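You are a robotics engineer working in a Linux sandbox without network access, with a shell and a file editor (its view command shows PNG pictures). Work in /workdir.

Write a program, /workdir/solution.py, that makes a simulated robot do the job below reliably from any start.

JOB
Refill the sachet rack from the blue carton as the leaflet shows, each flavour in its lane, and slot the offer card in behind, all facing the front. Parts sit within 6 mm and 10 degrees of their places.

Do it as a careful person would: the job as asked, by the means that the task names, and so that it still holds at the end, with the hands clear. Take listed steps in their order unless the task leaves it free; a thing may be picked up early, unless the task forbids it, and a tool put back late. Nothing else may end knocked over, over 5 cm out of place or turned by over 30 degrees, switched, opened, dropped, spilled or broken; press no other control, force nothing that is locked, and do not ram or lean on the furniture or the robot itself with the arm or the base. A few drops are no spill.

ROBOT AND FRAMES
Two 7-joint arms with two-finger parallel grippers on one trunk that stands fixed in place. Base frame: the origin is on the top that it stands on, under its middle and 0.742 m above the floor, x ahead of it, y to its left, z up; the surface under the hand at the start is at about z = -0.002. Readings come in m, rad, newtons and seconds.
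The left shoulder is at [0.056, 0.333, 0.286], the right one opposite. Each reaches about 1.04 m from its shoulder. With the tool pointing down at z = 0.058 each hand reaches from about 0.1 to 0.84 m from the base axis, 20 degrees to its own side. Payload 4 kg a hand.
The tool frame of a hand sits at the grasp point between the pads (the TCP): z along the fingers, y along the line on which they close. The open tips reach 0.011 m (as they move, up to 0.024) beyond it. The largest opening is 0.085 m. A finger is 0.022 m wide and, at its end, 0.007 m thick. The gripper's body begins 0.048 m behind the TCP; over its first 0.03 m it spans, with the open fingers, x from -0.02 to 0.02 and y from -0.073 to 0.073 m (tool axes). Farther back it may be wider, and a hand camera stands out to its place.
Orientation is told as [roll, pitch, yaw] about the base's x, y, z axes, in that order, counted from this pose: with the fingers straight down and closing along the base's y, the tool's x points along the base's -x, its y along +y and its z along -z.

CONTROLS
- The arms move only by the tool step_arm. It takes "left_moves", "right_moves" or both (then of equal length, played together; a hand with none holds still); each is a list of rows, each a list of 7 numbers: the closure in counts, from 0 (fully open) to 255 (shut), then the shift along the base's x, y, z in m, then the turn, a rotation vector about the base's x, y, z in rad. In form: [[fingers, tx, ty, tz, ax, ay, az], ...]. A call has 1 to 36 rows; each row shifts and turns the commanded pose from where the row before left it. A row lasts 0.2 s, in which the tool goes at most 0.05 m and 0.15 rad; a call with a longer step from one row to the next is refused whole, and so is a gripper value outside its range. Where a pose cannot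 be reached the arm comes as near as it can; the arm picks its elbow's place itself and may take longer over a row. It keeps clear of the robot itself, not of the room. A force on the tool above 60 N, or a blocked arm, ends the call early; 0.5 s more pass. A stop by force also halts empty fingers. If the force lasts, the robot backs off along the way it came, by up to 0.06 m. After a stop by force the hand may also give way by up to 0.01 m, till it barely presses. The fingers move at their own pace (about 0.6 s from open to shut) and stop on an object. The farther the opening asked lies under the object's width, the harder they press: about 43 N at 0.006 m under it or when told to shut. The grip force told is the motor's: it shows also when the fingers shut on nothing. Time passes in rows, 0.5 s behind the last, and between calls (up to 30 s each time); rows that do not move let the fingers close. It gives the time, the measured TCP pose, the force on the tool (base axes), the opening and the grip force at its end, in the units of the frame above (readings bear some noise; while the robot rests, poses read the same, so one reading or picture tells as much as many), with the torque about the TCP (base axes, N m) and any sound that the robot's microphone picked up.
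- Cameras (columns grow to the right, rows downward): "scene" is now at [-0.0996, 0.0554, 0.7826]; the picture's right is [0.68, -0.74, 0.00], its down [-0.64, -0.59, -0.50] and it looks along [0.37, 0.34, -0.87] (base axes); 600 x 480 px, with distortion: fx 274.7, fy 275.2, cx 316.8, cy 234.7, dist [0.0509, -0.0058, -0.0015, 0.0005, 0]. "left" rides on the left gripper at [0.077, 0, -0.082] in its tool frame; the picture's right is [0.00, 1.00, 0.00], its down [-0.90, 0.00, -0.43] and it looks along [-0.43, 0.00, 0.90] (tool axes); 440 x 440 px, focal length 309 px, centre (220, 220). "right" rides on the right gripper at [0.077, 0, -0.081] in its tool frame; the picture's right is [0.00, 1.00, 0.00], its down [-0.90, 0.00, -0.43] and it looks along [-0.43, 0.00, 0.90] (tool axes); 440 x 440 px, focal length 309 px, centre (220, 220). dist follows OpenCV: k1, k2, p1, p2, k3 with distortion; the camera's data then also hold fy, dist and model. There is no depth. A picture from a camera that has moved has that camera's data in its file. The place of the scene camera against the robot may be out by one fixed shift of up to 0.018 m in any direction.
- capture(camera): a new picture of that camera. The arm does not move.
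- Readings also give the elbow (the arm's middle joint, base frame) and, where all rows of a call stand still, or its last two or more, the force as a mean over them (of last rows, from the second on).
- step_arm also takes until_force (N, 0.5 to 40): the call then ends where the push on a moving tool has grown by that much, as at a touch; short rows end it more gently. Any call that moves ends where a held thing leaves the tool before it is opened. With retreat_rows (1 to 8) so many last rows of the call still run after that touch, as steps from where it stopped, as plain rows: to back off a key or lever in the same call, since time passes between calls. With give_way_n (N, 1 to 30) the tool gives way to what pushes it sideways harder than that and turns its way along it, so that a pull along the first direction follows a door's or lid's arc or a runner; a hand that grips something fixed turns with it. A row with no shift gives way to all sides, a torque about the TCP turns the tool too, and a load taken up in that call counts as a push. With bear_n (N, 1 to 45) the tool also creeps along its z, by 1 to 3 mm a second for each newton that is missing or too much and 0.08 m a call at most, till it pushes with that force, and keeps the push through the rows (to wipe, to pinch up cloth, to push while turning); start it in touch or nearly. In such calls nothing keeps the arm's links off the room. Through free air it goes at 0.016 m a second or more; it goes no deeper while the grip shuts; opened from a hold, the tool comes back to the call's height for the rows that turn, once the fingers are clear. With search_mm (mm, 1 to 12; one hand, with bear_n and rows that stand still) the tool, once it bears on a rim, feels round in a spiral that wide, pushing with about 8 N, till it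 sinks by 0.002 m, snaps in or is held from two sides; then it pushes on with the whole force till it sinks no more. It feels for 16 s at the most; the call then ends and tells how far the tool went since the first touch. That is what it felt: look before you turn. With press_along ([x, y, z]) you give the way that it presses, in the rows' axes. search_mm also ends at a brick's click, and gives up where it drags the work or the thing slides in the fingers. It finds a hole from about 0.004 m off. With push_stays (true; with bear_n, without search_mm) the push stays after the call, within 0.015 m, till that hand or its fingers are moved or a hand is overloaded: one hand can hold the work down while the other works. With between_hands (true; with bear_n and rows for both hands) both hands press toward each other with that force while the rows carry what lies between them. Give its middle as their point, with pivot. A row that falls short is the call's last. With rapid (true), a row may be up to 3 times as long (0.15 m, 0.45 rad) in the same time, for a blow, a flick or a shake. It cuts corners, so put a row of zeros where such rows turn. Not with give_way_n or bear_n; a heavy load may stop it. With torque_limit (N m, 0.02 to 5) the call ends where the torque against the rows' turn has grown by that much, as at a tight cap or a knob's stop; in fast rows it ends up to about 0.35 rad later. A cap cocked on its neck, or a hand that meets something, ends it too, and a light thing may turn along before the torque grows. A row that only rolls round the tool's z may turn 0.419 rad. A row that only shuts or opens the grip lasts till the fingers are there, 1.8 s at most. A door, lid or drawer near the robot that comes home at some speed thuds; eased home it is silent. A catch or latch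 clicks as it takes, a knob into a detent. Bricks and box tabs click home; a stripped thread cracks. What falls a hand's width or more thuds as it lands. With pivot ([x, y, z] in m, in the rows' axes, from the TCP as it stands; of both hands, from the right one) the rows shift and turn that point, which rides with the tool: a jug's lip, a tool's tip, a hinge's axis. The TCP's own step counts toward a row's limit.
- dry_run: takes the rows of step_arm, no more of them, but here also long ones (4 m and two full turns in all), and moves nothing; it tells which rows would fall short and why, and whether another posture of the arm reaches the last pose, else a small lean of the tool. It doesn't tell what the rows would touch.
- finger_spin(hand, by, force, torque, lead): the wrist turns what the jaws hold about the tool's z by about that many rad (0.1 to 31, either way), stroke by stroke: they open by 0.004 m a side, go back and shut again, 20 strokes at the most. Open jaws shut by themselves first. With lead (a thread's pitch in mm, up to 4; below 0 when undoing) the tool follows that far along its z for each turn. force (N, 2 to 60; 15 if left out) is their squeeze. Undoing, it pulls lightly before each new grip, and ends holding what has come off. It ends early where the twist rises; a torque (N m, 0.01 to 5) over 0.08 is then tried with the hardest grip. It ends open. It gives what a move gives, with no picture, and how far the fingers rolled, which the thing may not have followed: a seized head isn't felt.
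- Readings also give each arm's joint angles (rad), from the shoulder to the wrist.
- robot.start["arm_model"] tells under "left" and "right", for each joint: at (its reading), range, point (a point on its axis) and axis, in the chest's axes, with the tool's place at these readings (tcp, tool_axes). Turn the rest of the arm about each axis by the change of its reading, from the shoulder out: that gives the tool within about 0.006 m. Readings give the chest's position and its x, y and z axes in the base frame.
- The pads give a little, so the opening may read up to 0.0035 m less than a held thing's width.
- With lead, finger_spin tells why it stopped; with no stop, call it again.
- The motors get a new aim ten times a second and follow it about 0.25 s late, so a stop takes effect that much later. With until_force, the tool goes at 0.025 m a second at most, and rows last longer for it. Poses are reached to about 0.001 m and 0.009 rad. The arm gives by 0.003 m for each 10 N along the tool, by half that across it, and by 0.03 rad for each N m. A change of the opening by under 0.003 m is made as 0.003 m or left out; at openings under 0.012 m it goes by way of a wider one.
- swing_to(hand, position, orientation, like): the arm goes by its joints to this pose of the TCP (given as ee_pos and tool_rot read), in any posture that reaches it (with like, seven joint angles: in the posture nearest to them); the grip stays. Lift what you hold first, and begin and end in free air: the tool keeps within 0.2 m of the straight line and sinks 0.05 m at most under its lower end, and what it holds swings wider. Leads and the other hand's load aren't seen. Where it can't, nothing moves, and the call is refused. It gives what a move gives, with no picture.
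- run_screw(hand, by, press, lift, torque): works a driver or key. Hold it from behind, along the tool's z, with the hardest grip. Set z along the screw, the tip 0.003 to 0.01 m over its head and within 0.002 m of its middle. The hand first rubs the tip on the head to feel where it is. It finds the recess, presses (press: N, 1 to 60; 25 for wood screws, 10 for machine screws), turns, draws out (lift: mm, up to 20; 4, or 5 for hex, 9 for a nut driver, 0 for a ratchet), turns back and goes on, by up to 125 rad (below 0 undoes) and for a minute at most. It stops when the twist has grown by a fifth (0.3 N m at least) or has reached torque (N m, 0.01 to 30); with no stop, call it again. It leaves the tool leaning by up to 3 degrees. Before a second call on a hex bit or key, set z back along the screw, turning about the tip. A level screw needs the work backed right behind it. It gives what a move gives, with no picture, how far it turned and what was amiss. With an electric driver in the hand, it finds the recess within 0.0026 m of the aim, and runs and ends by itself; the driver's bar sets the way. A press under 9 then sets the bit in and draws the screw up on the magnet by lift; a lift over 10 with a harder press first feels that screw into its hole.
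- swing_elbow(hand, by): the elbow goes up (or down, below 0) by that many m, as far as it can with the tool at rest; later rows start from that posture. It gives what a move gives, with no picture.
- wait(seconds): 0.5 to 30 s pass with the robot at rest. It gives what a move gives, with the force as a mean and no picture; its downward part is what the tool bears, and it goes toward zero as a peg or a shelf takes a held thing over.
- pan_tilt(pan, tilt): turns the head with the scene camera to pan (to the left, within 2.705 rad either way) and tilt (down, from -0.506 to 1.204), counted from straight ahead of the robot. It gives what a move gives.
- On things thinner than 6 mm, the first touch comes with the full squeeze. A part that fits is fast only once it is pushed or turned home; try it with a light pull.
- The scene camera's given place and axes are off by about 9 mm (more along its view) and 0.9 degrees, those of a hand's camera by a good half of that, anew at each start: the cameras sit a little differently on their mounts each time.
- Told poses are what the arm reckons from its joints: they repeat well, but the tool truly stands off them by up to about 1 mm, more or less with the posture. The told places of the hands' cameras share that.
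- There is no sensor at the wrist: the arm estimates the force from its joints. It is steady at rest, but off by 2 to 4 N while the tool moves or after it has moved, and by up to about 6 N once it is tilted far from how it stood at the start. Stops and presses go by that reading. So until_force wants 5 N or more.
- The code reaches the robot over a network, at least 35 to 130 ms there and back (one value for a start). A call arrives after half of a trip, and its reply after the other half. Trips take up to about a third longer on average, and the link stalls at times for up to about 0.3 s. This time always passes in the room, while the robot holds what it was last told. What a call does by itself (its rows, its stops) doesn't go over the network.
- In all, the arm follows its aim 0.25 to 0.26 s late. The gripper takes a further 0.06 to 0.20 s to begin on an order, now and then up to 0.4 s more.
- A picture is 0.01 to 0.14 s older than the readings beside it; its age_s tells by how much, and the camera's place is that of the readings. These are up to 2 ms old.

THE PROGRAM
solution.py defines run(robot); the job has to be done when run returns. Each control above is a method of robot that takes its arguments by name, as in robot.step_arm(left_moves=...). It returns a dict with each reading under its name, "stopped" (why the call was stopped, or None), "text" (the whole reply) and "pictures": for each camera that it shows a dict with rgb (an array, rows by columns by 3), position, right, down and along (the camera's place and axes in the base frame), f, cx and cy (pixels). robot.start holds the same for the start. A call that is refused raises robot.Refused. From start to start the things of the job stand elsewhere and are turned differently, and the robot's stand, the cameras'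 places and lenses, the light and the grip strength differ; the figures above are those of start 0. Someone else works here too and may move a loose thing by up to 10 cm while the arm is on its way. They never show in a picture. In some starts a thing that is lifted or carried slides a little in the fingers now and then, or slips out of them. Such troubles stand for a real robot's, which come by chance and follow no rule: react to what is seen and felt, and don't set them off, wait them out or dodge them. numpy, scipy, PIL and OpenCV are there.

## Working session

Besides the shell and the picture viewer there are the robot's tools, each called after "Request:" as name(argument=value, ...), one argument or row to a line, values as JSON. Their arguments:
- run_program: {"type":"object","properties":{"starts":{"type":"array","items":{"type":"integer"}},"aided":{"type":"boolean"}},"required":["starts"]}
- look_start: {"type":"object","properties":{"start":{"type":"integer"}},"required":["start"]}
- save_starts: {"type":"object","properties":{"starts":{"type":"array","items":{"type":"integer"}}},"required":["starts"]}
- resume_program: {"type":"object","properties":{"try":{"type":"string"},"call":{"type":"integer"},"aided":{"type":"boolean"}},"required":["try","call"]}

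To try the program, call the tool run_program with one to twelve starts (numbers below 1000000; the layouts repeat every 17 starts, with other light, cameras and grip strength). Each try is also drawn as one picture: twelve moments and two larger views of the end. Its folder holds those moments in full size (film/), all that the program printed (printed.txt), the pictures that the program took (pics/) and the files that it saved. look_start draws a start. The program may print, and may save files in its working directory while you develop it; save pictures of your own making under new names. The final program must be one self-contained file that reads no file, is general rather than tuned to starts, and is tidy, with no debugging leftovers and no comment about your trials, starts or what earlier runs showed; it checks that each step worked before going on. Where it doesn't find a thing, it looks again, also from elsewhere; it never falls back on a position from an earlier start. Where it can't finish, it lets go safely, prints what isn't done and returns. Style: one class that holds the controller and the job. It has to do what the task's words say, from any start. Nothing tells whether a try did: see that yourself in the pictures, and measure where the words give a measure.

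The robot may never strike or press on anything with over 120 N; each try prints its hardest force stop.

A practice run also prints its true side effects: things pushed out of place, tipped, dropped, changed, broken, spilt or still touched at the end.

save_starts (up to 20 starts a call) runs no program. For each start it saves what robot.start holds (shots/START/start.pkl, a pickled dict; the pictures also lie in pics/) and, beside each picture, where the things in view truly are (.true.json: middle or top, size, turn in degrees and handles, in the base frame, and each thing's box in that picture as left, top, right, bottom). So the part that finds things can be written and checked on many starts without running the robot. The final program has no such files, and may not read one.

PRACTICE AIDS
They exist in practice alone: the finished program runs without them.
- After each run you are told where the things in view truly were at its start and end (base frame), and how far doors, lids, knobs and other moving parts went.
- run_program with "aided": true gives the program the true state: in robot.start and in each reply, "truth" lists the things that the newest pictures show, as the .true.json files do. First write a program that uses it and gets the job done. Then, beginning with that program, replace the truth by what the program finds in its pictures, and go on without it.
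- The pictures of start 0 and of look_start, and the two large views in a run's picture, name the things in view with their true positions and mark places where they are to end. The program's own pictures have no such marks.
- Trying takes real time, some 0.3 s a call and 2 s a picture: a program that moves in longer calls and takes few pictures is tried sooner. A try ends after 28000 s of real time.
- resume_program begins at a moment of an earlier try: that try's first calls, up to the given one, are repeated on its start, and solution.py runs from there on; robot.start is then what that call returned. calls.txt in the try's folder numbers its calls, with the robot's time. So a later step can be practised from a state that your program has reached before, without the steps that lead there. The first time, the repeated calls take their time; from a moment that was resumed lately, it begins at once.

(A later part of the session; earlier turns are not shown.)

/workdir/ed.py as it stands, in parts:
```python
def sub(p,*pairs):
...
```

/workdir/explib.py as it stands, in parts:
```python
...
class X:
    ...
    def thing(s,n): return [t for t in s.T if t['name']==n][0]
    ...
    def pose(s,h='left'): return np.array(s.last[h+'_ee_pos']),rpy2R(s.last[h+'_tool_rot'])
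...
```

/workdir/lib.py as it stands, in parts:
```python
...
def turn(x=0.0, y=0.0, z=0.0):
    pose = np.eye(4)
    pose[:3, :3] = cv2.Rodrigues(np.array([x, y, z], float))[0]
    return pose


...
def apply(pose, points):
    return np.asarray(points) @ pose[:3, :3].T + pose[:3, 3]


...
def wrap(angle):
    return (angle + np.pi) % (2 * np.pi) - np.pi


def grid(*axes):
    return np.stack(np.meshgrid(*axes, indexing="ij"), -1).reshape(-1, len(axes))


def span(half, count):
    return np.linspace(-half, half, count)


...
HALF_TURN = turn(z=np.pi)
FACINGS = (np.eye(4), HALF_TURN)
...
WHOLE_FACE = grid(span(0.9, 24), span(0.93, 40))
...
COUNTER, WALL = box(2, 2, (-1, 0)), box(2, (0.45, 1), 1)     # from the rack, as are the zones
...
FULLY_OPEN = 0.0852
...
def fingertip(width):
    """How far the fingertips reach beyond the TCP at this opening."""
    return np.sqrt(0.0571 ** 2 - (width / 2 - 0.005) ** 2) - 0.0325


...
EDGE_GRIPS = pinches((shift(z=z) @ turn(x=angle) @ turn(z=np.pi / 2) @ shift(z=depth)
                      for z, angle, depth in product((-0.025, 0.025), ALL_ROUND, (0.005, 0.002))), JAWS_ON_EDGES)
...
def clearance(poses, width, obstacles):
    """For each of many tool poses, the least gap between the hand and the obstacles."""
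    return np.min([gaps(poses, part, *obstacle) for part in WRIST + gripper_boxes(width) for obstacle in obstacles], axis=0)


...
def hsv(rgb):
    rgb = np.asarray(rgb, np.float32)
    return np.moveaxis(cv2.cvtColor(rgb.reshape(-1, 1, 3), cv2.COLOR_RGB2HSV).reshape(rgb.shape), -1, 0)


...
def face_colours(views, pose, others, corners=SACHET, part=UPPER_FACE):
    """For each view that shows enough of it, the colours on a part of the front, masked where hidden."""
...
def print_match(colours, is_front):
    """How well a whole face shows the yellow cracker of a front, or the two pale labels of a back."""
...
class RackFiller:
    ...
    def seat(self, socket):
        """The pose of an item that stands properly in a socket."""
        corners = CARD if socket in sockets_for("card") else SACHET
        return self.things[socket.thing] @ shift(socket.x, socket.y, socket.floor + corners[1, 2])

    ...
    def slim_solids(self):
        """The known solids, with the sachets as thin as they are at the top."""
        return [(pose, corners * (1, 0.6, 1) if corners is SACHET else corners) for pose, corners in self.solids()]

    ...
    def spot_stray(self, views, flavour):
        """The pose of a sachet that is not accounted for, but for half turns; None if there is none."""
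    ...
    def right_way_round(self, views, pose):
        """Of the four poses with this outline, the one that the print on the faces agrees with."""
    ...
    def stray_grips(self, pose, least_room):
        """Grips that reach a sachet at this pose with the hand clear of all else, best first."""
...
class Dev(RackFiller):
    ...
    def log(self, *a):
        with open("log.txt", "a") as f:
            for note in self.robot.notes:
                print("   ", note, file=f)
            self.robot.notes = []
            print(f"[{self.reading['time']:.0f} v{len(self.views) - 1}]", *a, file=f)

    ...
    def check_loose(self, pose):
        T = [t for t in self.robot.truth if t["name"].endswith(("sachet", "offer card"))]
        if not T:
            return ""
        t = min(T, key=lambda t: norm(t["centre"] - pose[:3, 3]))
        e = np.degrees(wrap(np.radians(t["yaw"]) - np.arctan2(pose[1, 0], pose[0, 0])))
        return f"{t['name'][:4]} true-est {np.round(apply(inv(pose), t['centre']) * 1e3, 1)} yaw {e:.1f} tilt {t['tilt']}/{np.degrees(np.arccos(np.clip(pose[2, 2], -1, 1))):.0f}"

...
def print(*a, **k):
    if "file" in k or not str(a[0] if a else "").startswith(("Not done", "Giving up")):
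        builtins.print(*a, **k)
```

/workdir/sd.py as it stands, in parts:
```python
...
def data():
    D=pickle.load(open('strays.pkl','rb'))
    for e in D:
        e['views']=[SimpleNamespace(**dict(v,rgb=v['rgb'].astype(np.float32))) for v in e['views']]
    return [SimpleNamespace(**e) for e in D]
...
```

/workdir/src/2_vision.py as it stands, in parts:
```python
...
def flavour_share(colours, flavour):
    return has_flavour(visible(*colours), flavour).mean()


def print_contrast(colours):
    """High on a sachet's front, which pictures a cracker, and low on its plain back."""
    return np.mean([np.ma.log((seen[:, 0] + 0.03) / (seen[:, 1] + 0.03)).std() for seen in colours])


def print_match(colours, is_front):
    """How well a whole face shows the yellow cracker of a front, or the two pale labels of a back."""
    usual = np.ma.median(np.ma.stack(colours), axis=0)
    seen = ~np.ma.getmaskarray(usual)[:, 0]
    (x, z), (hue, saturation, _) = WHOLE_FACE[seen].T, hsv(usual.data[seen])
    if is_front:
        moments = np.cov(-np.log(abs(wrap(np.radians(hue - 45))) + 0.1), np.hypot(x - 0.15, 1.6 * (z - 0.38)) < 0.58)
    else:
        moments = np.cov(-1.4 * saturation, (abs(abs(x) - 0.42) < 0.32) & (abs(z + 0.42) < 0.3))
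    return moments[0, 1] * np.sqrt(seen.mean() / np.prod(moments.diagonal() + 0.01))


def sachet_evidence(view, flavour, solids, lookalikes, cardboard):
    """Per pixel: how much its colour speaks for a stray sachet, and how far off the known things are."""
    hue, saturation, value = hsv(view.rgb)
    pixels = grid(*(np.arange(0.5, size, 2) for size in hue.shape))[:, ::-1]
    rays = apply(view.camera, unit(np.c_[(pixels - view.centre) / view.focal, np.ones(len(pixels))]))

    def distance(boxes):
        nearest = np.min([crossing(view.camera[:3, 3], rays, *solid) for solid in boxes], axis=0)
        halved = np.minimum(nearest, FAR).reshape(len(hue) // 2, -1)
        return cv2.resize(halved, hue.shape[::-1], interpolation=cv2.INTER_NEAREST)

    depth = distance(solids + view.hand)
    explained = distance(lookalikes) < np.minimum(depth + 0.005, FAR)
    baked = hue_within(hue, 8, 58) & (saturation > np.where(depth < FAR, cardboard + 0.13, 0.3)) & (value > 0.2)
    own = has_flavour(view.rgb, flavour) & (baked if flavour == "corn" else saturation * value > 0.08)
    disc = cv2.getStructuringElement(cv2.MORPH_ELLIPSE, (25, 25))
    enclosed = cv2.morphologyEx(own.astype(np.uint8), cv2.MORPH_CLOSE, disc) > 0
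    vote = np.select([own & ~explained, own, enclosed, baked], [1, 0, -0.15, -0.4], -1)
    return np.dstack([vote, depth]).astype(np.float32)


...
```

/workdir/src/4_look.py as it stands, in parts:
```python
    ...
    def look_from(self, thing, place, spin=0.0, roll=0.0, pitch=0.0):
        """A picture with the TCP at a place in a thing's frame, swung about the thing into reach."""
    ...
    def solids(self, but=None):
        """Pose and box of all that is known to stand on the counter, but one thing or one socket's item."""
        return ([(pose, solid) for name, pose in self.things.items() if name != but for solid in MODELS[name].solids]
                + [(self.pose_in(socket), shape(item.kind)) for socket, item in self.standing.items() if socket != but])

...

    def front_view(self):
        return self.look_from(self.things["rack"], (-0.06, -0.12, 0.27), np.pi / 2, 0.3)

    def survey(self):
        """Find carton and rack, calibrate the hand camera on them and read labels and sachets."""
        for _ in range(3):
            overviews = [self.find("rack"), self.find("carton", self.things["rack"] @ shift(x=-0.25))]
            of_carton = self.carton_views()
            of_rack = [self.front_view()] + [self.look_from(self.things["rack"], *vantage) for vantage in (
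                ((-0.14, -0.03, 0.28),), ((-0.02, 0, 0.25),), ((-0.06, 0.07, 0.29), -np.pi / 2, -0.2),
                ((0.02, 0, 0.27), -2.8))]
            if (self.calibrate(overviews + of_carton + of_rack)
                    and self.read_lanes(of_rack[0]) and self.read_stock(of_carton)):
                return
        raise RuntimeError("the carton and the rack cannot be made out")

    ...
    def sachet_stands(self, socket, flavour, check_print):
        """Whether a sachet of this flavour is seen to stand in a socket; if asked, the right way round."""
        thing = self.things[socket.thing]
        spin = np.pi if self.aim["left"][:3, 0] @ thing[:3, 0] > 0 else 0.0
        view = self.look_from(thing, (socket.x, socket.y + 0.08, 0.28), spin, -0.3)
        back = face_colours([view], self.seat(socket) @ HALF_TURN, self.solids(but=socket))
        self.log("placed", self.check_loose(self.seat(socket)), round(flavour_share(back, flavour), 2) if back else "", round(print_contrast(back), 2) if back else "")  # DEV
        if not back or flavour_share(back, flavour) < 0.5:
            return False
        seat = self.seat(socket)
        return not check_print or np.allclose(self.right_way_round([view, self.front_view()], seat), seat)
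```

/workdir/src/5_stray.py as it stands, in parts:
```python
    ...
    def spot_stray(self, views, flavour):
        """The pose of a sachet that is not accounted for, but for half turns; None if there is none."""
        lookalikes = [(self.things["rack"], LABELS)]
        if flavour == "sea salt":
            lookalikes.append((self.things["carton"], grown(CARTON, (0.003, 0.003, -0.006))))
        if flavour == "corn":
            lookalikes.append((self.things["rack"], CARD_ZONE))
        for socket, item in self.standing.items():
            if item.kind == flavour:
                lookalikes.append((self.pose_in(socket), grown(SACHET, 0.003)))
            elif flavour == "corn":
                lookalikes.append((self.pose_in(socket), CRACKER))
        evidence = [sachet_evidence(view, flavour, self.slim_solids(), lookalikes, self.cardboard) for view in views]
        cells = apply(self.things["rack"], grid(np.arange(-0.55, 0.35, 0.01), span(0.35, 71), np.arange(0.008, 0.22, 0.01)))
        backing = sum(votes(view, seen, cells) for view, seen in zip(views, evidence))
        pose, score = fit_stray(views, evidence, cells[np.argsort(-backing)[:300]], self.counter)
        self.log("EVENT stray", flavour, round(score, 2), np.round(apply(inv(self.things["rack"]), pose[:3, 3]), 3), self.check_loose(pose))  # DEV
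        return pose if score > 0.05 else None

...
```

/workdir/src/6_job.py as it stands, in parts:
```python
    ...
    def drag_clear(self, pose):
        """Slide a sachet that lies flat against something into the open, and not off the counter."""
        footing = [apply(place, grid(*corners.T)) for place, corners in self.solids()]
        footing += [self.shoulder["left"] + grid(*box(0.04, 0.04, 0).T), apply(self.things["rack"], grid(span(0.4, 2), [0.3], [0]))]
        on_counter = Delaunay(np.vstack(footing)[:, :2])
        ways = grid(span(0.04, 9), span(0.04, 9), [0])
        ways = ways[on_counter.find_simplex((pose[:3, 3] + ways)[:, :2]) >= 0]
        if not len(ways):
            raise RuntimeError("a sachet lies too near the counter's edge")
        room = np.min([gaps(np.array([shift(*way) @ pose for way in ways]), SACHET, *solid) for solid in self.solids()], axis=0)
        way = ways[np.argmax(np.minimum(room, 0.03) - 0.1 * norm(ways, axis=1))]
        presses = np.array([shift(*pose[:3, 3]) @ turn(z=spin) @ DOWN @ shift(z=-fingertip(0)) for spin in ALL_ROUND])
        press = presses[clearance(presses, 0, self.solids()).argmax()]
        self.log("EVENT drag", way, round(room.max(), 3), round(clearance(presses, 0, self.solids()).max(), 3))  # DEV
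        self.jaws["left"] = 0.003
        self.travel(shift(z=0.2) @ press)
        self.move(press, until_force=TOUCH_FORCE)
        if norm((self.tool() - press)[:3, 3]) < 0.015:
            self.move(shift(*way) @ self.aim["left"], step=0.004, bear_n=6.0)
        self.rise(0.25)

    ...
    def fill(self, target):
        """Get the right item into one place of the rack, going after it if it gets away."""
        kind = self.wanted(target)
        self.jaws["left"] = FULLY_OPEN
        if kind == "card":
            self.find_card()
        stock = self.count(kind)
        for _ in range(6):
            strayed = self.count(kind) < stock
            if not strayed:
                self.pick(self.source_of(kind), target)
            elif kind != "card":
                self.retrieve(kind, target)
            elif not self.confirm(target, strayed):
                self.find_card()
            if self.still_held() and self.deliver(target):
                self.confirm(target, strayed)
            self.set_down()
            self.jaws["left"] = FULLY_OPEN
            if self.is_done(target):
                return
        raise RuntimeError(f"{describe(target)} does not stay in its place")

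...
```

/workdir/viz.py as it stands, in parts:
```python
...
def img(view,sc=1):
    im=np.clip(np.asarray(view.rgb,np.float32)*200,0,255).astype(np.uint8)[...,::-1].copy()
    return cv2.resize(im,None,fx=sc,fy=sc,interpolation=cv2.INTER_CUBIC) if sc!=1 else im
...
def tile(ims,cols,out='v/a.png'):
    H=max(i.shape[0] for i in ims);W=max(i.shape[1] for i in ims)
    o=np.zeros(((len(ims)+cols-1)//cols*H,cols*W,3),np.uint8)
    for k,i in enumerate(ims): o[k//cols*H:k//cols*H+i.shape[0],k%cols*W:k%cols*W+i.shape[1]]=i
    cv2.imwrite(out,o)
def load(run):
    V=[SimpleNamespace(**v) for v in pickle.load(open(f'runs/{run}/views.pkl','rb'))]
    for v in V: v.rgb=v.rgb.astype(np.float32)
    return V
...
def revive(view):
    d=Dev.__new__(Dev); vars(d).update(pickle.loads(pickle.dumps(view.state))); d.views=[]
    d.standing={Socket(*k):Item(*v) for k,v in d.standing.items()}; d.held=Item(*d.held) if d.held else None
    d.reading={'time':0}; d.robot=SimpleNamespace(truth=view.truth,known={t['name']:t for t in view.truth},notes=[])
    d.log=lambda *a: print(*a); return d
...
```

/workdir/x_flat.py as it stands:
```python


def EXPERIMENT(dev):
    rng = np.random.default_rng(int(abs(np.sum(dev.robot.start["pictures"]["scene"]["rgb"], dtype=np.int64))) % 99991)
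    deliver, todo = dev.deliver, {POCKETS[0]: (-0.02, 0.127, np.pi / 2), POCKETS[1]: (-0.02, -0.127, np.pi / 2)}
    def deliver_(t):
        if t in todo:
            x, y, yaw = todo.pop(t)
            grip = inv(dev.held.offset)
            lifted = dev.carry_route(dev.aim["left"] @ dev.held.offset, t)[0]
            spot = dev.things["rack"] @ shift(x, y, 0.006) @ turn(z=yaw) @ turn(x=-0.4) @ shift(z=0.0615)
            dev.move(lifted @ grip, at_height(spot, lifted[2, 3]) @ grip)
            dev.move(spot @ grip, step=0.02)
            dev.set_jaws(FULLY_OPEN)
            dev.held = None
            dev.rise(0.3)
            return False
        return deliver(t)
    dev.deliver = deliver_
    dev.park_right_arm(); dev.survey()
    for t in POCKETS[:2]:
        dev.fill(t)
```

View /workdir/v/a.png

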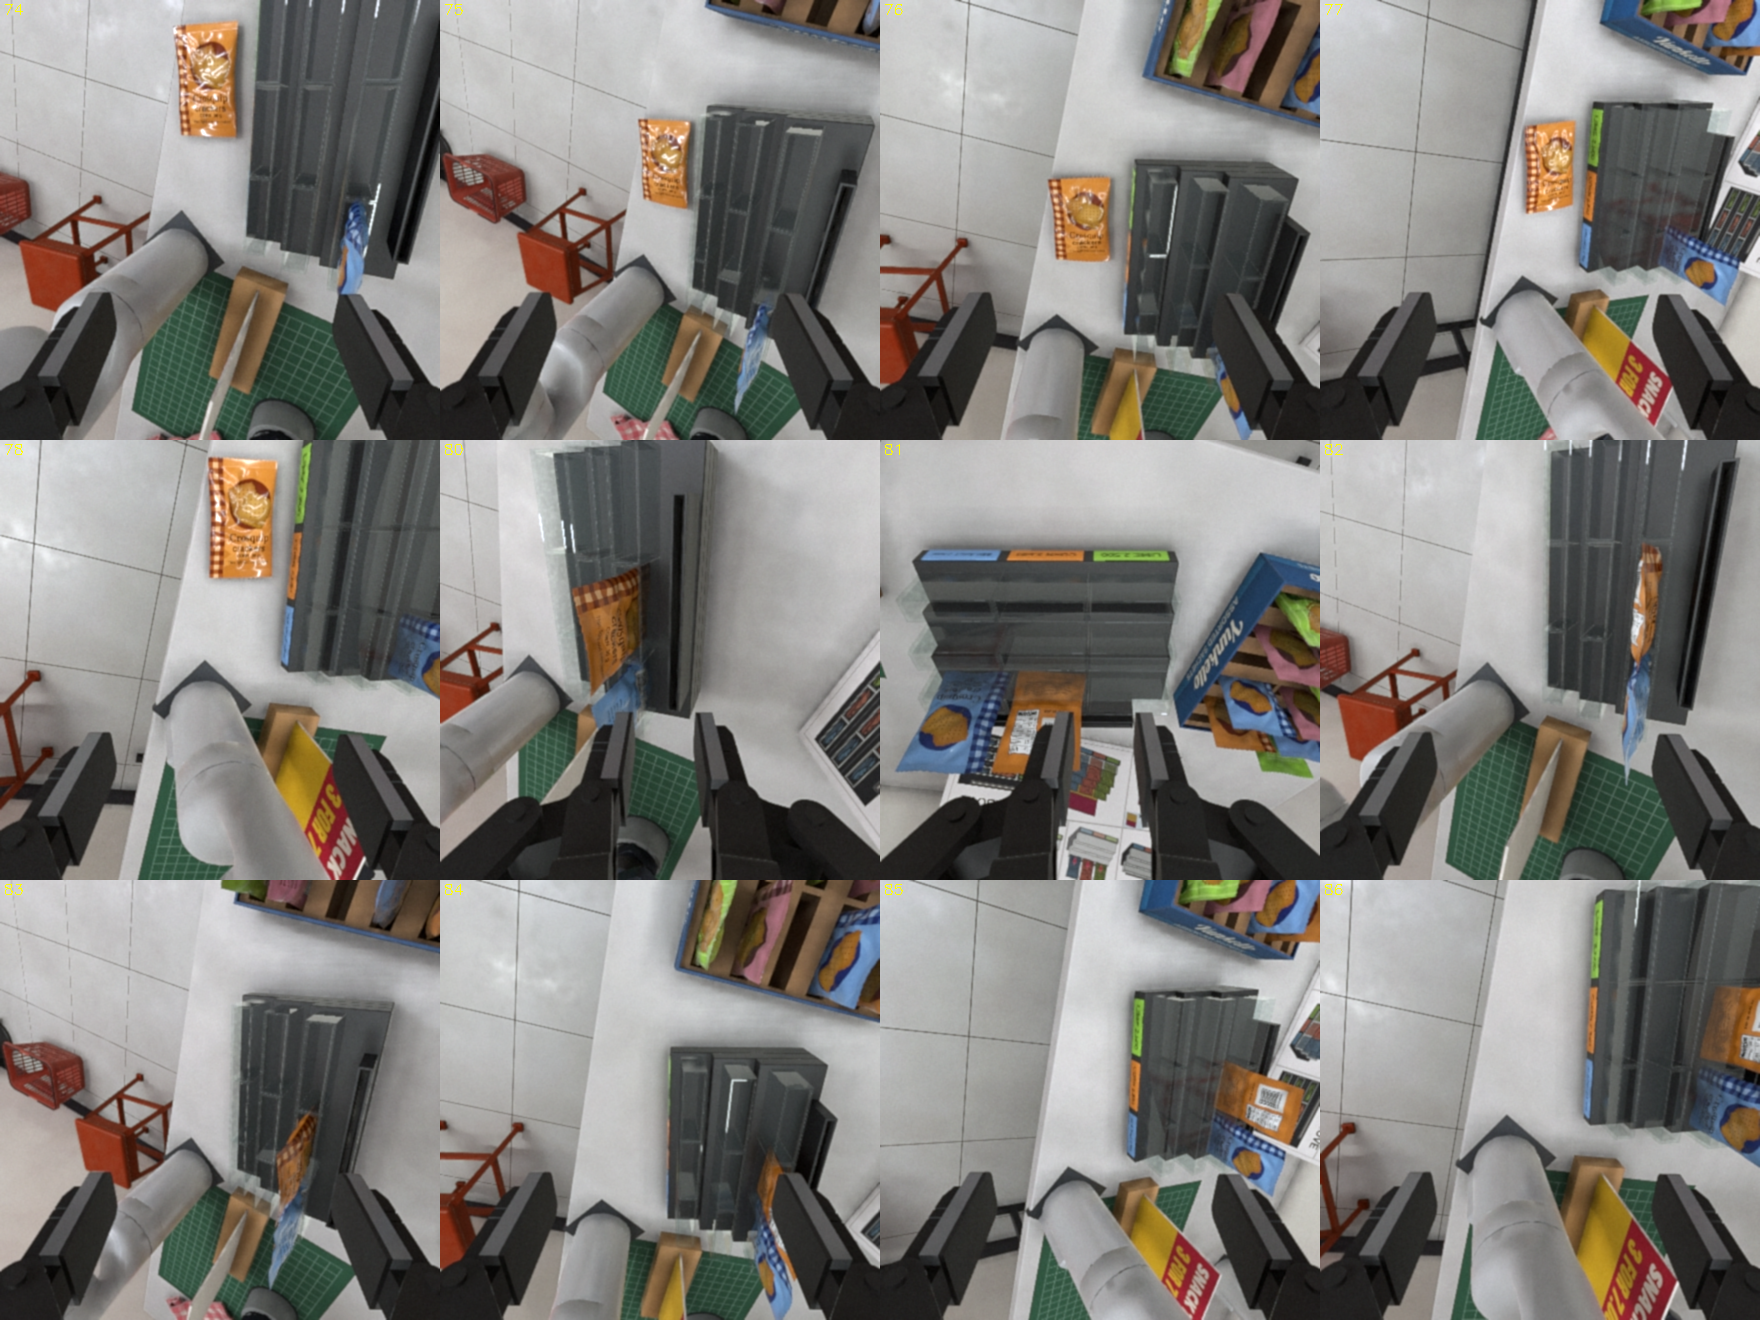

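```bash
cd /workdir && cat t23.py; echo ------; cat t22.py; echo -----; cat mkdata.py | head -40; cat sd.py | head -40
```

```text
from viz import *
import glob
def go(r):
    V=load(r[5:]); k=[i for i,v in enumerate(V) if v.state['lanes']][0]; d=revive(V[k]); names=('rack','carton')
    views=[v for v in V[:k] if v.hand][-11:]
    for v in views: v.camera=v.told@d.mount
    shots=[(n,v) for n in names for v in views]; f0=views[0].focal.copy(); c0=views[0].centre.copy(); out=[r[9:]]
    for extra in ((0,0,0,0),(.01,0,0,0),(0,.05,0,0),(0,0,0,.7),(.01,.05,3,.7)):
        scale=np.r_[[0.006]*3,[0.012]*3,0.01,[0.02,0.02,0.05]*2,extra[0],extra[1],extra[2],extra[2],extra[3]]
        def unpack(a):
            x=a*scale
            for v in views: v.focal=f0*(1+x[13]); v.dist=(x[14],0); v.centre=c0+x[15:17]; v.camera=v.told@d.mount@nudge(x[:6])
            return x,{n:d.things[n]@shift(a,b,x[6])@turn(z=y) for n,(a,b,y) in zip(names,x[7:13].reshape(2,3))}
        def res(a):
            x,P=unpack(a); return np.concatenate([a]+[misfit(v,m,P[n])[m.found]+x[17] for (n,v),m in zip(shots,M)])
        s=np.zeros(18)
        for _ in range(2):
            x,P=unpack(s); M=[match_edges(v,MODELS[n],P[n],d.cover(n,P[n]),3) for n,v in shots]
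            s=least_squares(res,s,loss='soft_l1',f_scale=.3,max_nfev=30).x
        x,P=unpack(s)
        out.append(f"\n   {np.median(abs(res(s))):.2f} {np.round(x[13:],3)} {d.check('rack',P['rack'])} {d.check('carton',P['carton'])}")
    return ' '.join(out)
from multiprocessing import Pool
print('\n'.join(Pool(2).map(go,sorted(glob.glob('runs/021_*'))[:4],1)))
------
from viz import *
for r,i in (('021_start10',79),('021_start9',80),('021_start12',81),('021_start1',80)):
    V=load(r); print(r)
    for j in range(i-6,i+4):
        if j>=len(V): break
        v=V[j]; d=revive(v); P=d.things['rack']; m=match_edges(v,MODELS['rack'],P,d.cover('rack',P),5)
        e=misfit(v,m,P); k=m.found; vert=abs(m.across[:,0])>.7
        print(' ',j,'held' if d.held else '',[(int(s.sum()),m.pixels[s].mean(0).round(),np.median(e[s]).round(1)) for s in (k&vert,k&~vert) if s.sum()>5])
-----
from viz import *
import glob,sys
D=[]
for run in sorted(glob.glob('runs/01[5-7]_*')):
    L=open(run+'/log.txt').read().splitlines(); V=None; lost=False; seen=[]
    for l in L:
        if 'EVENT lost' in l: lost=True
        if 'EVENT strays' in l and lost:
            lost=False
            V=V or load(run[5:]); i=int(l.split(' v')[1].split(']')[0]); kind=l.split('strays ')[1].split(' [')[0]
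            if kind=='card': continue
            vs=V[i-(4 if '015' in run else 5):i+1]; d=revive(V[i]); P=[d.pose_in(s)[:3,3] for s in d.standing]
            T=[t for v in vs for t in v.truth if t['name'].startswith(kind) and min(norm(p-t['centre']) for p in P)>.012]
            t=T[-1] if T else None
            print(len(D),run[5:],i,kind,t and (np.round(apply(inv(d.things['rack']),t['centre']),3),t['tilt']),len(T))
            D.append(dict(run=run,kind=kind,views=[dict(vars(v),rgb=v.rgb.astype(np.float16)) for v in vs],t=t))
pickle.dump(D,open('strays.pkl','wb'))
from viz import *
def data():
    D=pickle.load(open('strays.pkl','rb'))
    for e in D:
        e['views']=[SimpleNamespace(**dict(v,rgb=v['rgb'].astype(np.float32))) for v in e['views']]
    return [SimpleNamespace(**e) for e in D]
def crop(im,view,c,r=70,sc=1):
    p=np.round(project(view,c)*sc).astype(int); r=int(r*sc)
    return cv2.getRectSubPix(im,(2*r,2*r),(float(np.clip(p[0],0,im.shape[1])),float(np.clip(p[1],0,im.shape[0]))))
```

```bash
cd /workdir && cat > t26.py <<'E'
from viz import *
import glob,re
def go(r):
    L=open(r+'/log.txt').read().splitlines(); out=[]; V=None
    for k,l in enumerate(L):
        if 'EVENT faces' not in l: continue
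        V=V or load(r[5:]); i=int(re.search(r' v(\d+)\]',l).group(1)); d=revive(V[i]); d.log=lambda *a:None
        if not hasattr(d,'cardboard'): d.cardboard=.45
        if 'EVENT stray' in L[k-1]:
            fl=re.search(r'stray (lime|corn|sea salt)',L[k-1]).group(1); vs=V[i-9:i+1]; pose=d.spot_stray(vs,fl)
        elif ' placed ' in L[k-1] or ' placed ' in L[k-2]:
            s=[s for s in d.standing if s.thing=='rack'][-1]; fl=d.standing[s].kind; vs=V[i-1:i+1]; pose=d.seat(s)
        else: continue
        if pose is None: continue
        T=[t for v in vs for t in v.truth if t['name'].startswith(fl) and norm(t['centre']-pose[:3,3])<.015]
        if not T: continue
        trials=[pose@u@f for u in (np.eye(4),turn(y=np.pi)) for f in FACINGS]
        err=[abs(np.degrees(np.arccos(np.clip(p[2,2],-1,1)))-T[-1]['tilt'])+abs(np.degrees(wrap(np.arctan2(p[1,0],p[0,0])-np.radians(T[-1]['yaw']))))*norm(p[:2,0]) for p in trials]
        faces=[[face_colours(vs,p@f,d.slim_solids(),part=WHOLE_FACE) for f in FACINGS] for p in trials]
        out.append(dict(run=r[5:],i=i,fl=fl,err=err,faces=faces))
    return out
from multiprocessing import Pool
R=sum(Pool(2).map(go,sorted(glob.glob('runs/019_*')+glob.glob('runs/02[0125]_*')),1),[]); pickle.dump(R,open('F.pkl','wb')); print(len(R))
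E
time python3 t26.py; cat > t27.py <<'E'
from viz import *
R=pickle.load(open('F.pkl','rb')); ims=[]
for n,e in enumerate(R):
    sc=[sum(print_match(f,j==0) for j,f in enumerate(F) if f) for F in e['faces']]
    ok=[k for k in range(4) if e['err'][k]<min(e['err'])+15]; k=max(ok,key=lambda k:sc[k])
    im=np.zeros((175,200,3),np.uint8)
    for j,f in enumerate(e['faces'][k]):
        if f: im[15:,j*98:j*98+96]=cv2.resize(np.clip(np.ma.median(np.ma.stack(f),axis=0).filled(0).reshape(24,40,3).transpose(1,0,2)[::-1,:,::-1]*220,0,255).astype(np.uint8),None,fx=4,fy=4)
    cv2.putText(im,f"{n} {len(ok)} {sc[k]:.2f} {max(s for j,s in enumerate(sc) if j!=k):.2f}",(2,12),0,.45,(0,255,255)); ims.append(im)
tile(ims,9)
E
python3 t27.py
```

```text
65
real	6m53.179s
user	12m57.019s
sys	0m10.145s
```

View /workdir/v/a.png

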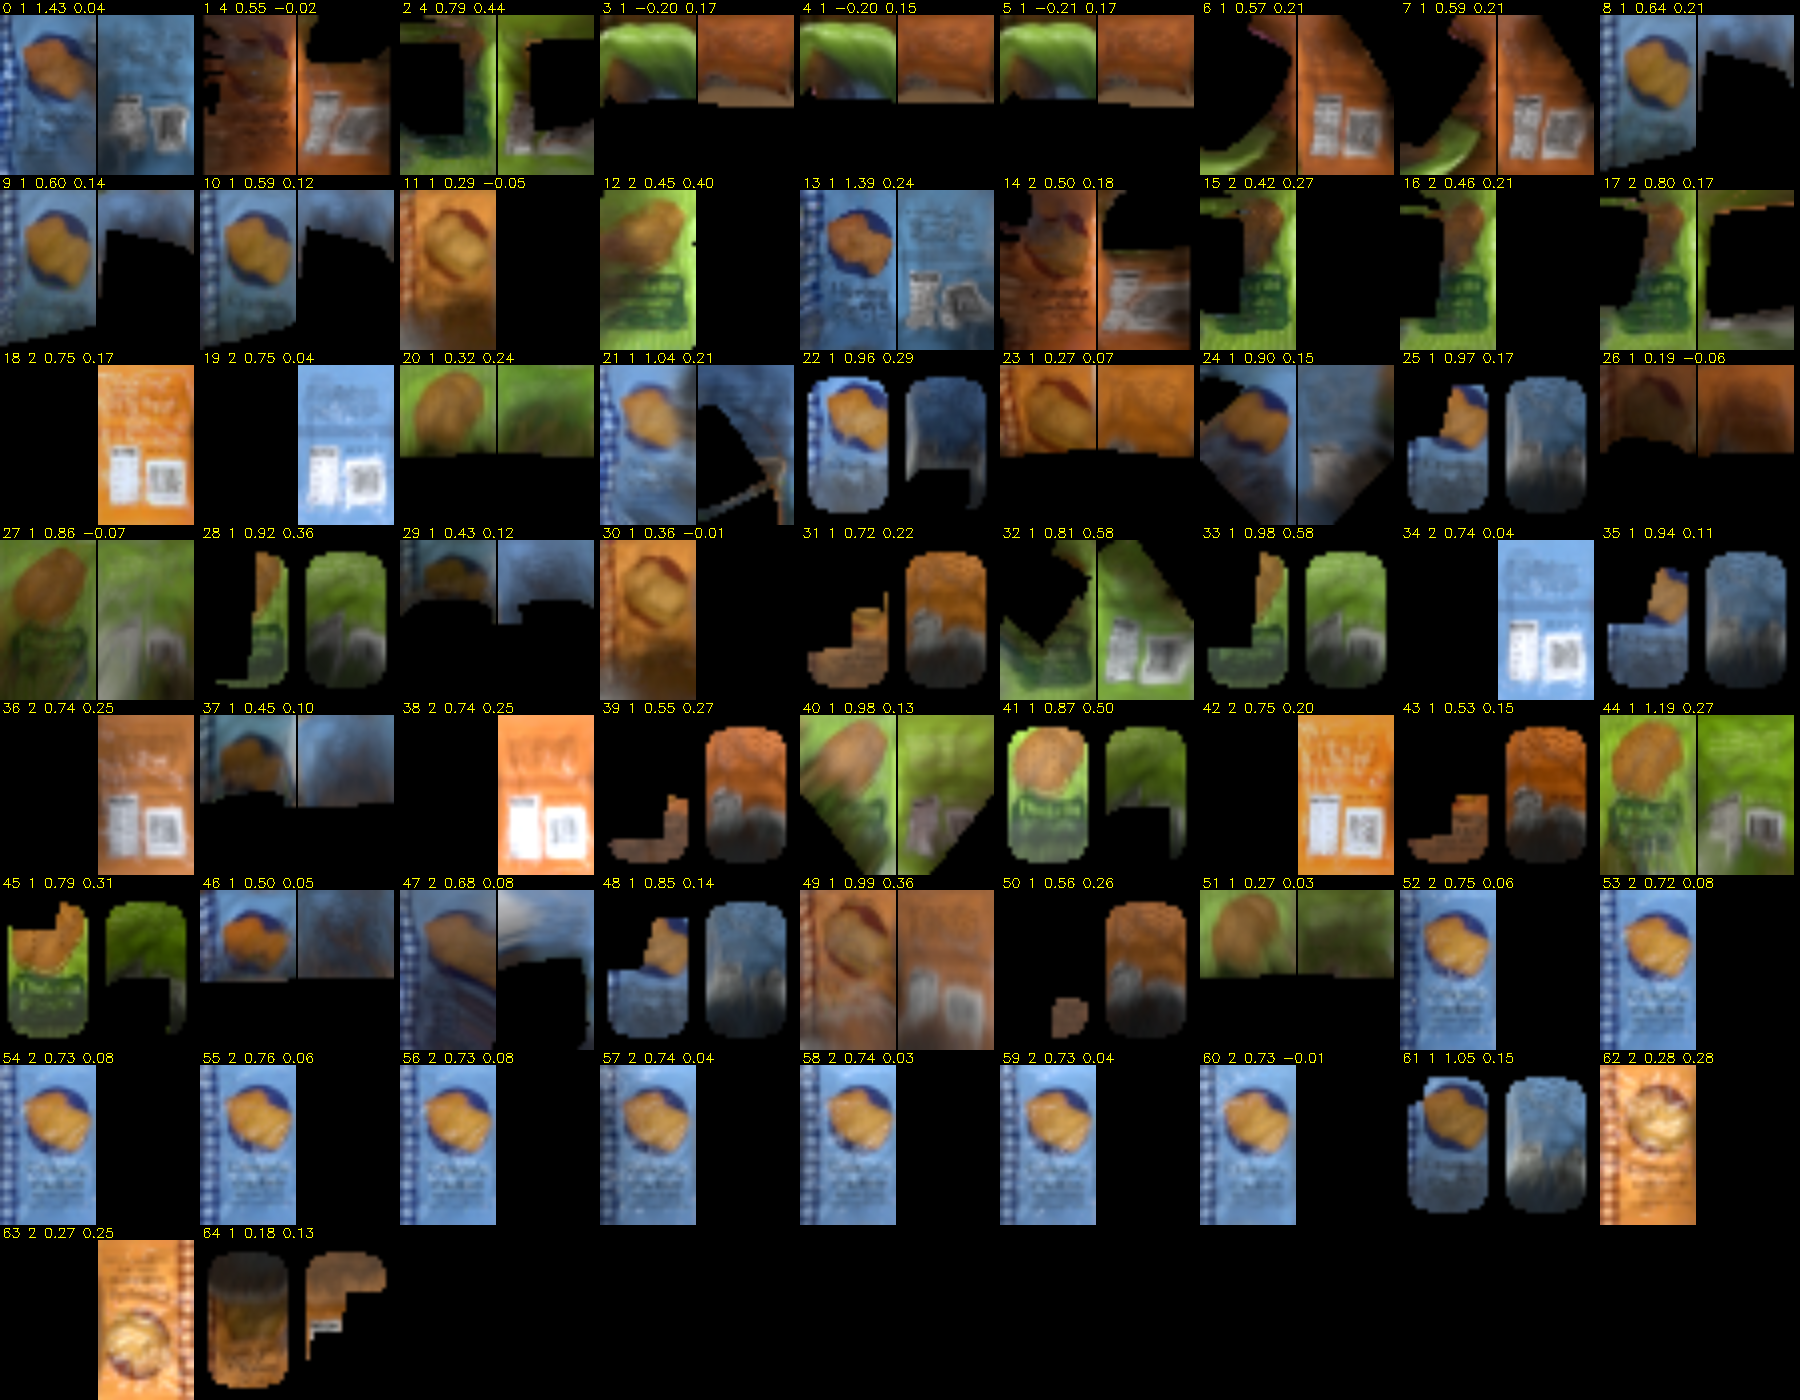

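```bash
cd /workdir && cat > t28.py <<'E'
from viz import *
R=pickle.load(open('F.pkl','rb'))
for n,e in enumerate(R):
    sc=[sum(print_match(f,j==0) for j,f in enumerate(F) if f) for F in e['faces']]
    ok=[k for k in range(4) if e['err'][k]<min(e['err'])+15]; e['k']=[k for k in ok if e['faces'][k][0]][0] if n in (62,63) else max(ok,key=lambda k:sc[k])
    e['U']=[[np.ma.median(np.ma.stack(f),axis=0) if f else None for f in F] for F in e['faces']]
def pm(usual,front,a,b,c,cap):
    seen=~np.ma.getmaskarray(usual)[:,0]
    (x,z),(hue,sat,val)=WHOLE_FACE[seen].T,hsv(usual.data[seen])
    def corr(u,v):
        m=np.cov(u,v); return m[0,1]*np.sqrt(seen.mean()/np.prod(m.diagonal()+.01))
    if front: return corr(-a*np.log(abs(wrap(np.radians(hue-45)))+.1),np.hypot(x-.15,1.6*(z-.38))<.58)+c*corr(-np.log(val+.05),x<-.65)
    return corr(-b*np.minimum(sat,cap),(abs(abs(x)-.42)<.32)&(abs(z+.42)<.3))
for P in [(1,1.4,0,1),(2,1.4,0,1),(1,1.4,.3,1),(1,1.4,.5,1),(1,1.4,0,.3),(1,2,0,.3),(2,2,0,.3),(2,2,0,.25),(2,2,.3,.3),(2,1.4,0,.3),(3,2,0,.3)]:
    M=[]
    for n,e in enumerate(R):
        if n in (3,4,5): continue
        sc=[sum(pm(u,j==0,*P) for j,u in enumerate(U) if u is not None) for U in e['U']]
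        M.append((round(sc[e['k']]-max(s for j,s in enumerate(sc) if j!=e['k']),2),n))
    print(P,sorted(M)[:8])
E
python3 t28.py; cat > t29.py <<'E'
from viz import *
V=load('025_start1'); d=revive(V[33]); pose=d.spot_stray(V[24:34],'sea salt'); pose=d.right_way_round(V[24:34],pose)
for lr in (.002,.001,0,-.001,-.002): print(lr,len(d.stray_grips(pose,lr)))
print(np.sort(clearance(pose@EDGE_GRIPS,FULLY_OPEN,[(d.things['rack'],COUNTER)]))[::-1][:12], np.sort(clearance(pose@EDGE_GRIPS,FULLY_OPEN,d.slim_solids()))[::-1][:5],fingertip(.085),fingertip(.064),fingertip(.076))
E
python3 t29.py
```

```text
(1, 1.4, 0, 1) [(-0.02, 63), (0.0, 62), (0.05, 12), (0.05, 64), (0.08, 20), (0.15, 15), (0.21, 23), (0.23, 32)]
(2, 1.4, 0, 1) [(0.0, 63), (0.03, 62), (0.06, 12), (0.07, 64), (0.09, 20), (0.16, 15), (0.18, 23), (0.22, 32)]
(1, 1.4, 0.3, 1) [(0.01, 63), (0.03, 62), (0.05, 20), (0.05, 64), (0.14, 15), (0.16, 12), (0.2, 51), (0.23, 16)]
(1, 1.4, 0.5, 1) [(0.03, 20), (0.03, 63), (0.04, 62), (0.05, 64), (0.13, 15), (0.17, 51), (0.22, 36), (0.23, 16)]
(1, 1.4, 0, 0.3) [(-0.0, 14), (0.11, 20), (0.13, 51), (0.15, 43), (0.19, 26), (0.19, 64), (0.2, 1), (0.21, 23)]
(1, 2, 0, 0.3) [(0.05, 14), (0.11, 20), (0.13, 51), (0.18, 43), (0.19, 26), (0.21, 23), (0.22, 64), (0.25, 1)]
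(2, 2, 0, 0.3) [(0.02, 14), (0.11, 20), (0.13, 51), (0.18, 23), (0.18, 43), (0.21, 26), (0.22, 64), (0.23, 1)]
(2, 2, 0, 0.25) [(-0.05, 14), (0.11, 20), (0.13, 43), (0.13, 51), (0.17, 1), (0.18, 23), (0.18, 64), (0.21, 26)]
(2, 2, 0.3, 0.3) [(0.08, 20), (0.12, 51), (0.22, 14), (0.22, 43), (0.23, 23), (0.26, 62), (0.26, 64), (0.27, 26)]
(2, 1.4, 0, 0.3) [(-0.03, 14), (0.11, 20), (0.13, 51), (0.14, 43), (0.18, 23), (0.19, 1), (0.19, 64), (0.21, 26)]
(3, 2, 0, 0.3) [(0.01, 14), (0.11, 20), (0.13, 51), (0.15, 23), (0.18, 43), (0.21, 26), (0.22, 64), (0.23, 1)]
EVENT stray sea salt 0.62 [-0.066  0.157  0.008] sea  true-est [0.1 1.5 1.2] yaw 0.0 tilt 90/88
EVENT faces [-0.2  -0.2   0.08  0.72] sea  true-est [ 0.1 -1.5 -1.2] yaw 0.0 tilt 90/92
0.002 0
0.001 0
0 0
-0.001 1
-0.002 2
[0.01164062 0.01164062 0.01015177 0.01015177 0.00929994 0.00929994
 0.0086438  0.0086438  0.00858485 0.00858485 0.00781109 0.00781109] [0.01948897 0.01948897 0.01923105 0.01923105 0.01879366] 0.010559958197843146 0.017813119561402663 0.014098390530145992
```

```bash
cd /workdir && grep -A9 "214 v44. EVENT drag" runs/025_start12/log.txt | cut -c1-200; awk '$0 ~ /2[1-5][0-9]\.[0-9]/' runs/025_start12/calls.txt | cut -c1-220 | head -14; python3 viz.py 025_start12 "[44,45,46,47]" 4 1 x
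```

```text
[214 v44] EVENT drag [0. 0. 0.] 0.067 0.032
[231 v44] unwind [-0.37, 0.464, -0.726, 1.644, 0.328, 1.164, 0.351] [-0.035, 0.374, -0.223, 1.663, 0.093, 1.114, 0.571] [-0.0001  0.0002 -0.0001] [-0.002  0.001 -0.   ] 0.003
[254 v49] track rack 0.99 0.99 [-0.2 -2.5  0. ] err [-0.4 -2.5 -0.5] yaw 0.19
[254 v49] track carton 0.0 1.0 [0. 0. 0.] err [-0.6 -0.5 -0.5] yaw 0.05
[254 v49] EVENT stray sea salt 0.62 [0.037 0.184 0.007] sea  true-est [ 1.3  2.2 -1.9] yaw 179.6 tilt 90/92
[263 v49] unwind [0.171, 0.689, -0.766, 1.131, 0.44, 1.838, -1.628] [0.442, 0.585, -0.18, 1.147, 0.164, 1.761, -1.377] [0.     0.0001 0.0004] [ 0.004 -0.001  0.001] 0.0851
[272 v54] EVENT stray sea salt 0.62 [0.037 0.184 0.007] sea  true-est [ 1.2  2.5 -1.9] yaw 179.8 tilt 90/92
[272 v54] EVENT faces [-0.21 -0.17 -0.01  0.72] sea  true-est [-1.2 -2.5 -1.9] yaw -0.2 tilt 90/92
[272 v54] EVENT plan 0.0852 tilt [17. 75.] [ 0.     0.005 -0.026]
[291 v54] unwind [-0.199, 0.326, -0.794, 1.435, 0.229, 1.478, 1.766] [0.208, 0.243, -0.208, 1.45, 0.052, 1.452, 1.941] [ 0.0003  0.0004 -0.0002] [-0.003  0.003  0.002] 0.0851
112 210.4 s step_arm
113 210.4 s capture
114 212.5 s step_arm
115 212.5 s capture
116 214.3 s step_arm
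117 214.4 s capture
118 228.7 s step_arm
119 230.7 s swing_to
120 231.7 s step_arm
121 240.4 s step_arm
122 241.2 s step_arm
123 243.1 s step_arm
124 246.9 s step_arm
125 246.9 s capture
```

View /workdir/v/a.png

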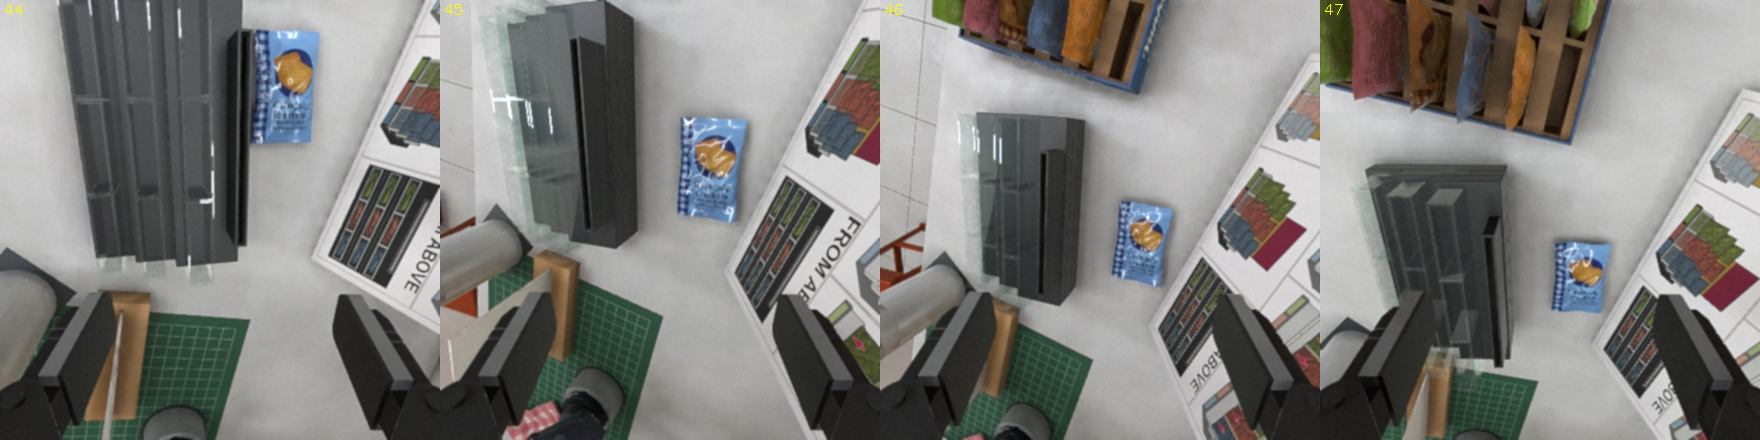

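```bash
cd /workdir && python3 - <<'E'
from ed import sub
sub('src/2_vision.py',(('def print_match','def sachet_evidence'),'''def print_match(colours, is_front):
    """How well a whole face shows a front's yellow cracker and dark stripe, or a back's two pale labels."""
    usual = np.ma.median(np.ma.stack(colours), axis=0)
    seen = ~np.ma.getmaskarray(usual)[:, 0]
    (x, z), (hue, saturation, value) = WHOLE_FACE[seen].T, hsv(usual.data[seen])

    def match(cue, region):
        moments = np.cov(cue, region)
        return moments[0, 1] * np.sqrt(seen.mean() / np.prod(moments.diagonal() + 0.01))

    if not is_front:
        return match(-2 * np.minimum(saturation, 0.3), (abs(abs(x) - 0.42) < 0.32) & (abs(z + 0.42) < 0.3))
    yellow, dark = -2 * np.log(abs(wrap(np.radians(hue - 45))) + 0.1), -np.log(value + 0.05)
    return match(yellow, np.hypot(x - 0.15, 1.6 * (z - 0.38)) < 0.58) + 0.3 * match(dark, x < -0.65)


'''))
sub('src/5_stray.py',(('        evidence = [sachet_evidence','        backing ='),'''        evidence = [sachet_evidence(view, flavour, self.slim_solids(), lookalikes, self.cardboard) for view in views]
        cells = apply(self.things["rack"], grid(span(0.45, 91) - 0.1, span(0.35, 71), np.arange(0.008, 0.22, 0.01)))
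        cells = cells[sum(norm(cells[:, :2] - self.things[name][:2, 3], axis=1) < 0.3 for name in ("rack", "carton")) > 0]
'''))
sub('src/6_job.py',("span(0.04, 9), span(0.04, 9)","span(0.05, 11), span(0.05, 11)"),("np.minimum(room, 0.03) - 0.1","np.minimum(room, 0.055) - 0.1"),("for _ in range(6):\n            strayed","for _ in range(8):\n            strayed"))
sub('src/4_look.py',(('        thing = self.things[socket.thing]\n        spin',None),'''        thing, seat = self.things[socket.thing], self.seat(socket)
        spin = np.pi if self.aim["left"][:3, 0] @ thing[:3, 0] > 0 else 0.0
        views = [self.look_from(thing, (socket.x, socket.y + 0.08, 0.28), spin, -0.3)]
        back = face_colours(views, seat @ HALF_TURN, self.solids(but=socket))
        self.log("placed", self.check_loose(self.seat(socket)), round(flavour_share(back, flavour), 2) if back else "", round(print_contrast(back), 2) if back else "")  # DEV
        stands = bool(back) and flavour_share(back, flavour) > 0.5
        if stands and check_print:
            views.append(self.look_from(thing, (socket.x - 0.03, socket.y - 0.1, 0.28), 0.0, 0.35))
            return np.allclose(self.right_way_round(views, seat), seat)
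        return stands
'''),
(('    def front_view','    def survey'),''),
('''            of_rack = [self.front_view()] + [self.look_from(self.things["rack"], *vantage) for vantage in (
                ((-0.14, -0.03, 0.28),), ((-0.02, 0, 0.25),), ((-0.06, 0.07, 0.29), -np.pi / 2, -0.2),
                ((0.02, 0, 0.27), -2.8))]
''','''            of_rack = [self.look_from(self.things["rack"], *vantage) for vantage in (
                ((-0.06, -0.12, 0.27), np.pi / 2, 0.3), ((-0.14, -0.03, 0.28),), ((-0.02, 0, 0.25),),
                ((-0.06, 0.07, 0.29), -np.pi / 2, -0.2), ((0.02, 0, 0.27), -2.8))]
'''))
E
echo >> src/4_look.py; tail -3 src/4_look.py | cat -A | tail -3; head -2 src/5_stray.py; ./build.sh dev x_flat.py; cat > t29.py <<'E'
from viz import *
V=load('025_start12')
for a,b in ((82,87),(92,97)):
    d=revive(V[b-1]); pose=d.spot_stray(V[a:b],'corn'); d.right_way_round(V[a:b],pose)
E
python3 t29.py
```

```text
            return np.allclose(self.right_way_round(views, seat), seat)$
        return stands$
$
    # ------------------------------------------------------------ finding a sachet that slipped

EVENT stray corn 0.07 [0.118 0.286 0.037] sea  true-est [ 146.7 -164.5  157.2] yaw 114.5 tilt 0/70
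EVENT faces [0.   0.05 0.06 0.19] sea  true-est [-146.7 -164.5 -157.2] yaw -65.5 tilt 0/110
EVENT stray corn 0.09 [0.103 0.307 0.038] sea  true-est [  21.3 -283.6  -46.5] yaw -79.0 tilt 0/91
EVENT faces [-0.22  0.1   0.17  0.18] sea  true-est [ 21.3 283.6  46.5] yaw -79.0 tilt 0/89
```

```bash
cd /workdir && cat > t30.py <<'E'
from viz import *
import lib
V=load('025_start12'); d=revive(V[86]); E=[]
se=lib.sachet_evidence
def spy(*a): e=se(*a); E.append(e); return e
lib.sachet_evidence=spy; lib.fit_stray=lambda *a:(np.eye(4),0)
d.spot_stray(V[82:87],'corn'); print(d.cardboard)
ims=[cv2.resize(img(v),None,fx=.8,fy=.8) for v in V[82:87]]+[cv2.resize(cv2.applyColorMap(((e[...,0]+1)*127).astype(np.uint8),cv2.COLORMAP_JET),None,fx=.8,fy=.8) for e in E]
tile(ims,5)
E
python3 t30.py
```

```text
EVENT stray corn 0 [ 0.478 -0.008  0.002] offe true-est [ 75. 177. 105.] yaw -145.0 tilt 1/0
0.47801644
```

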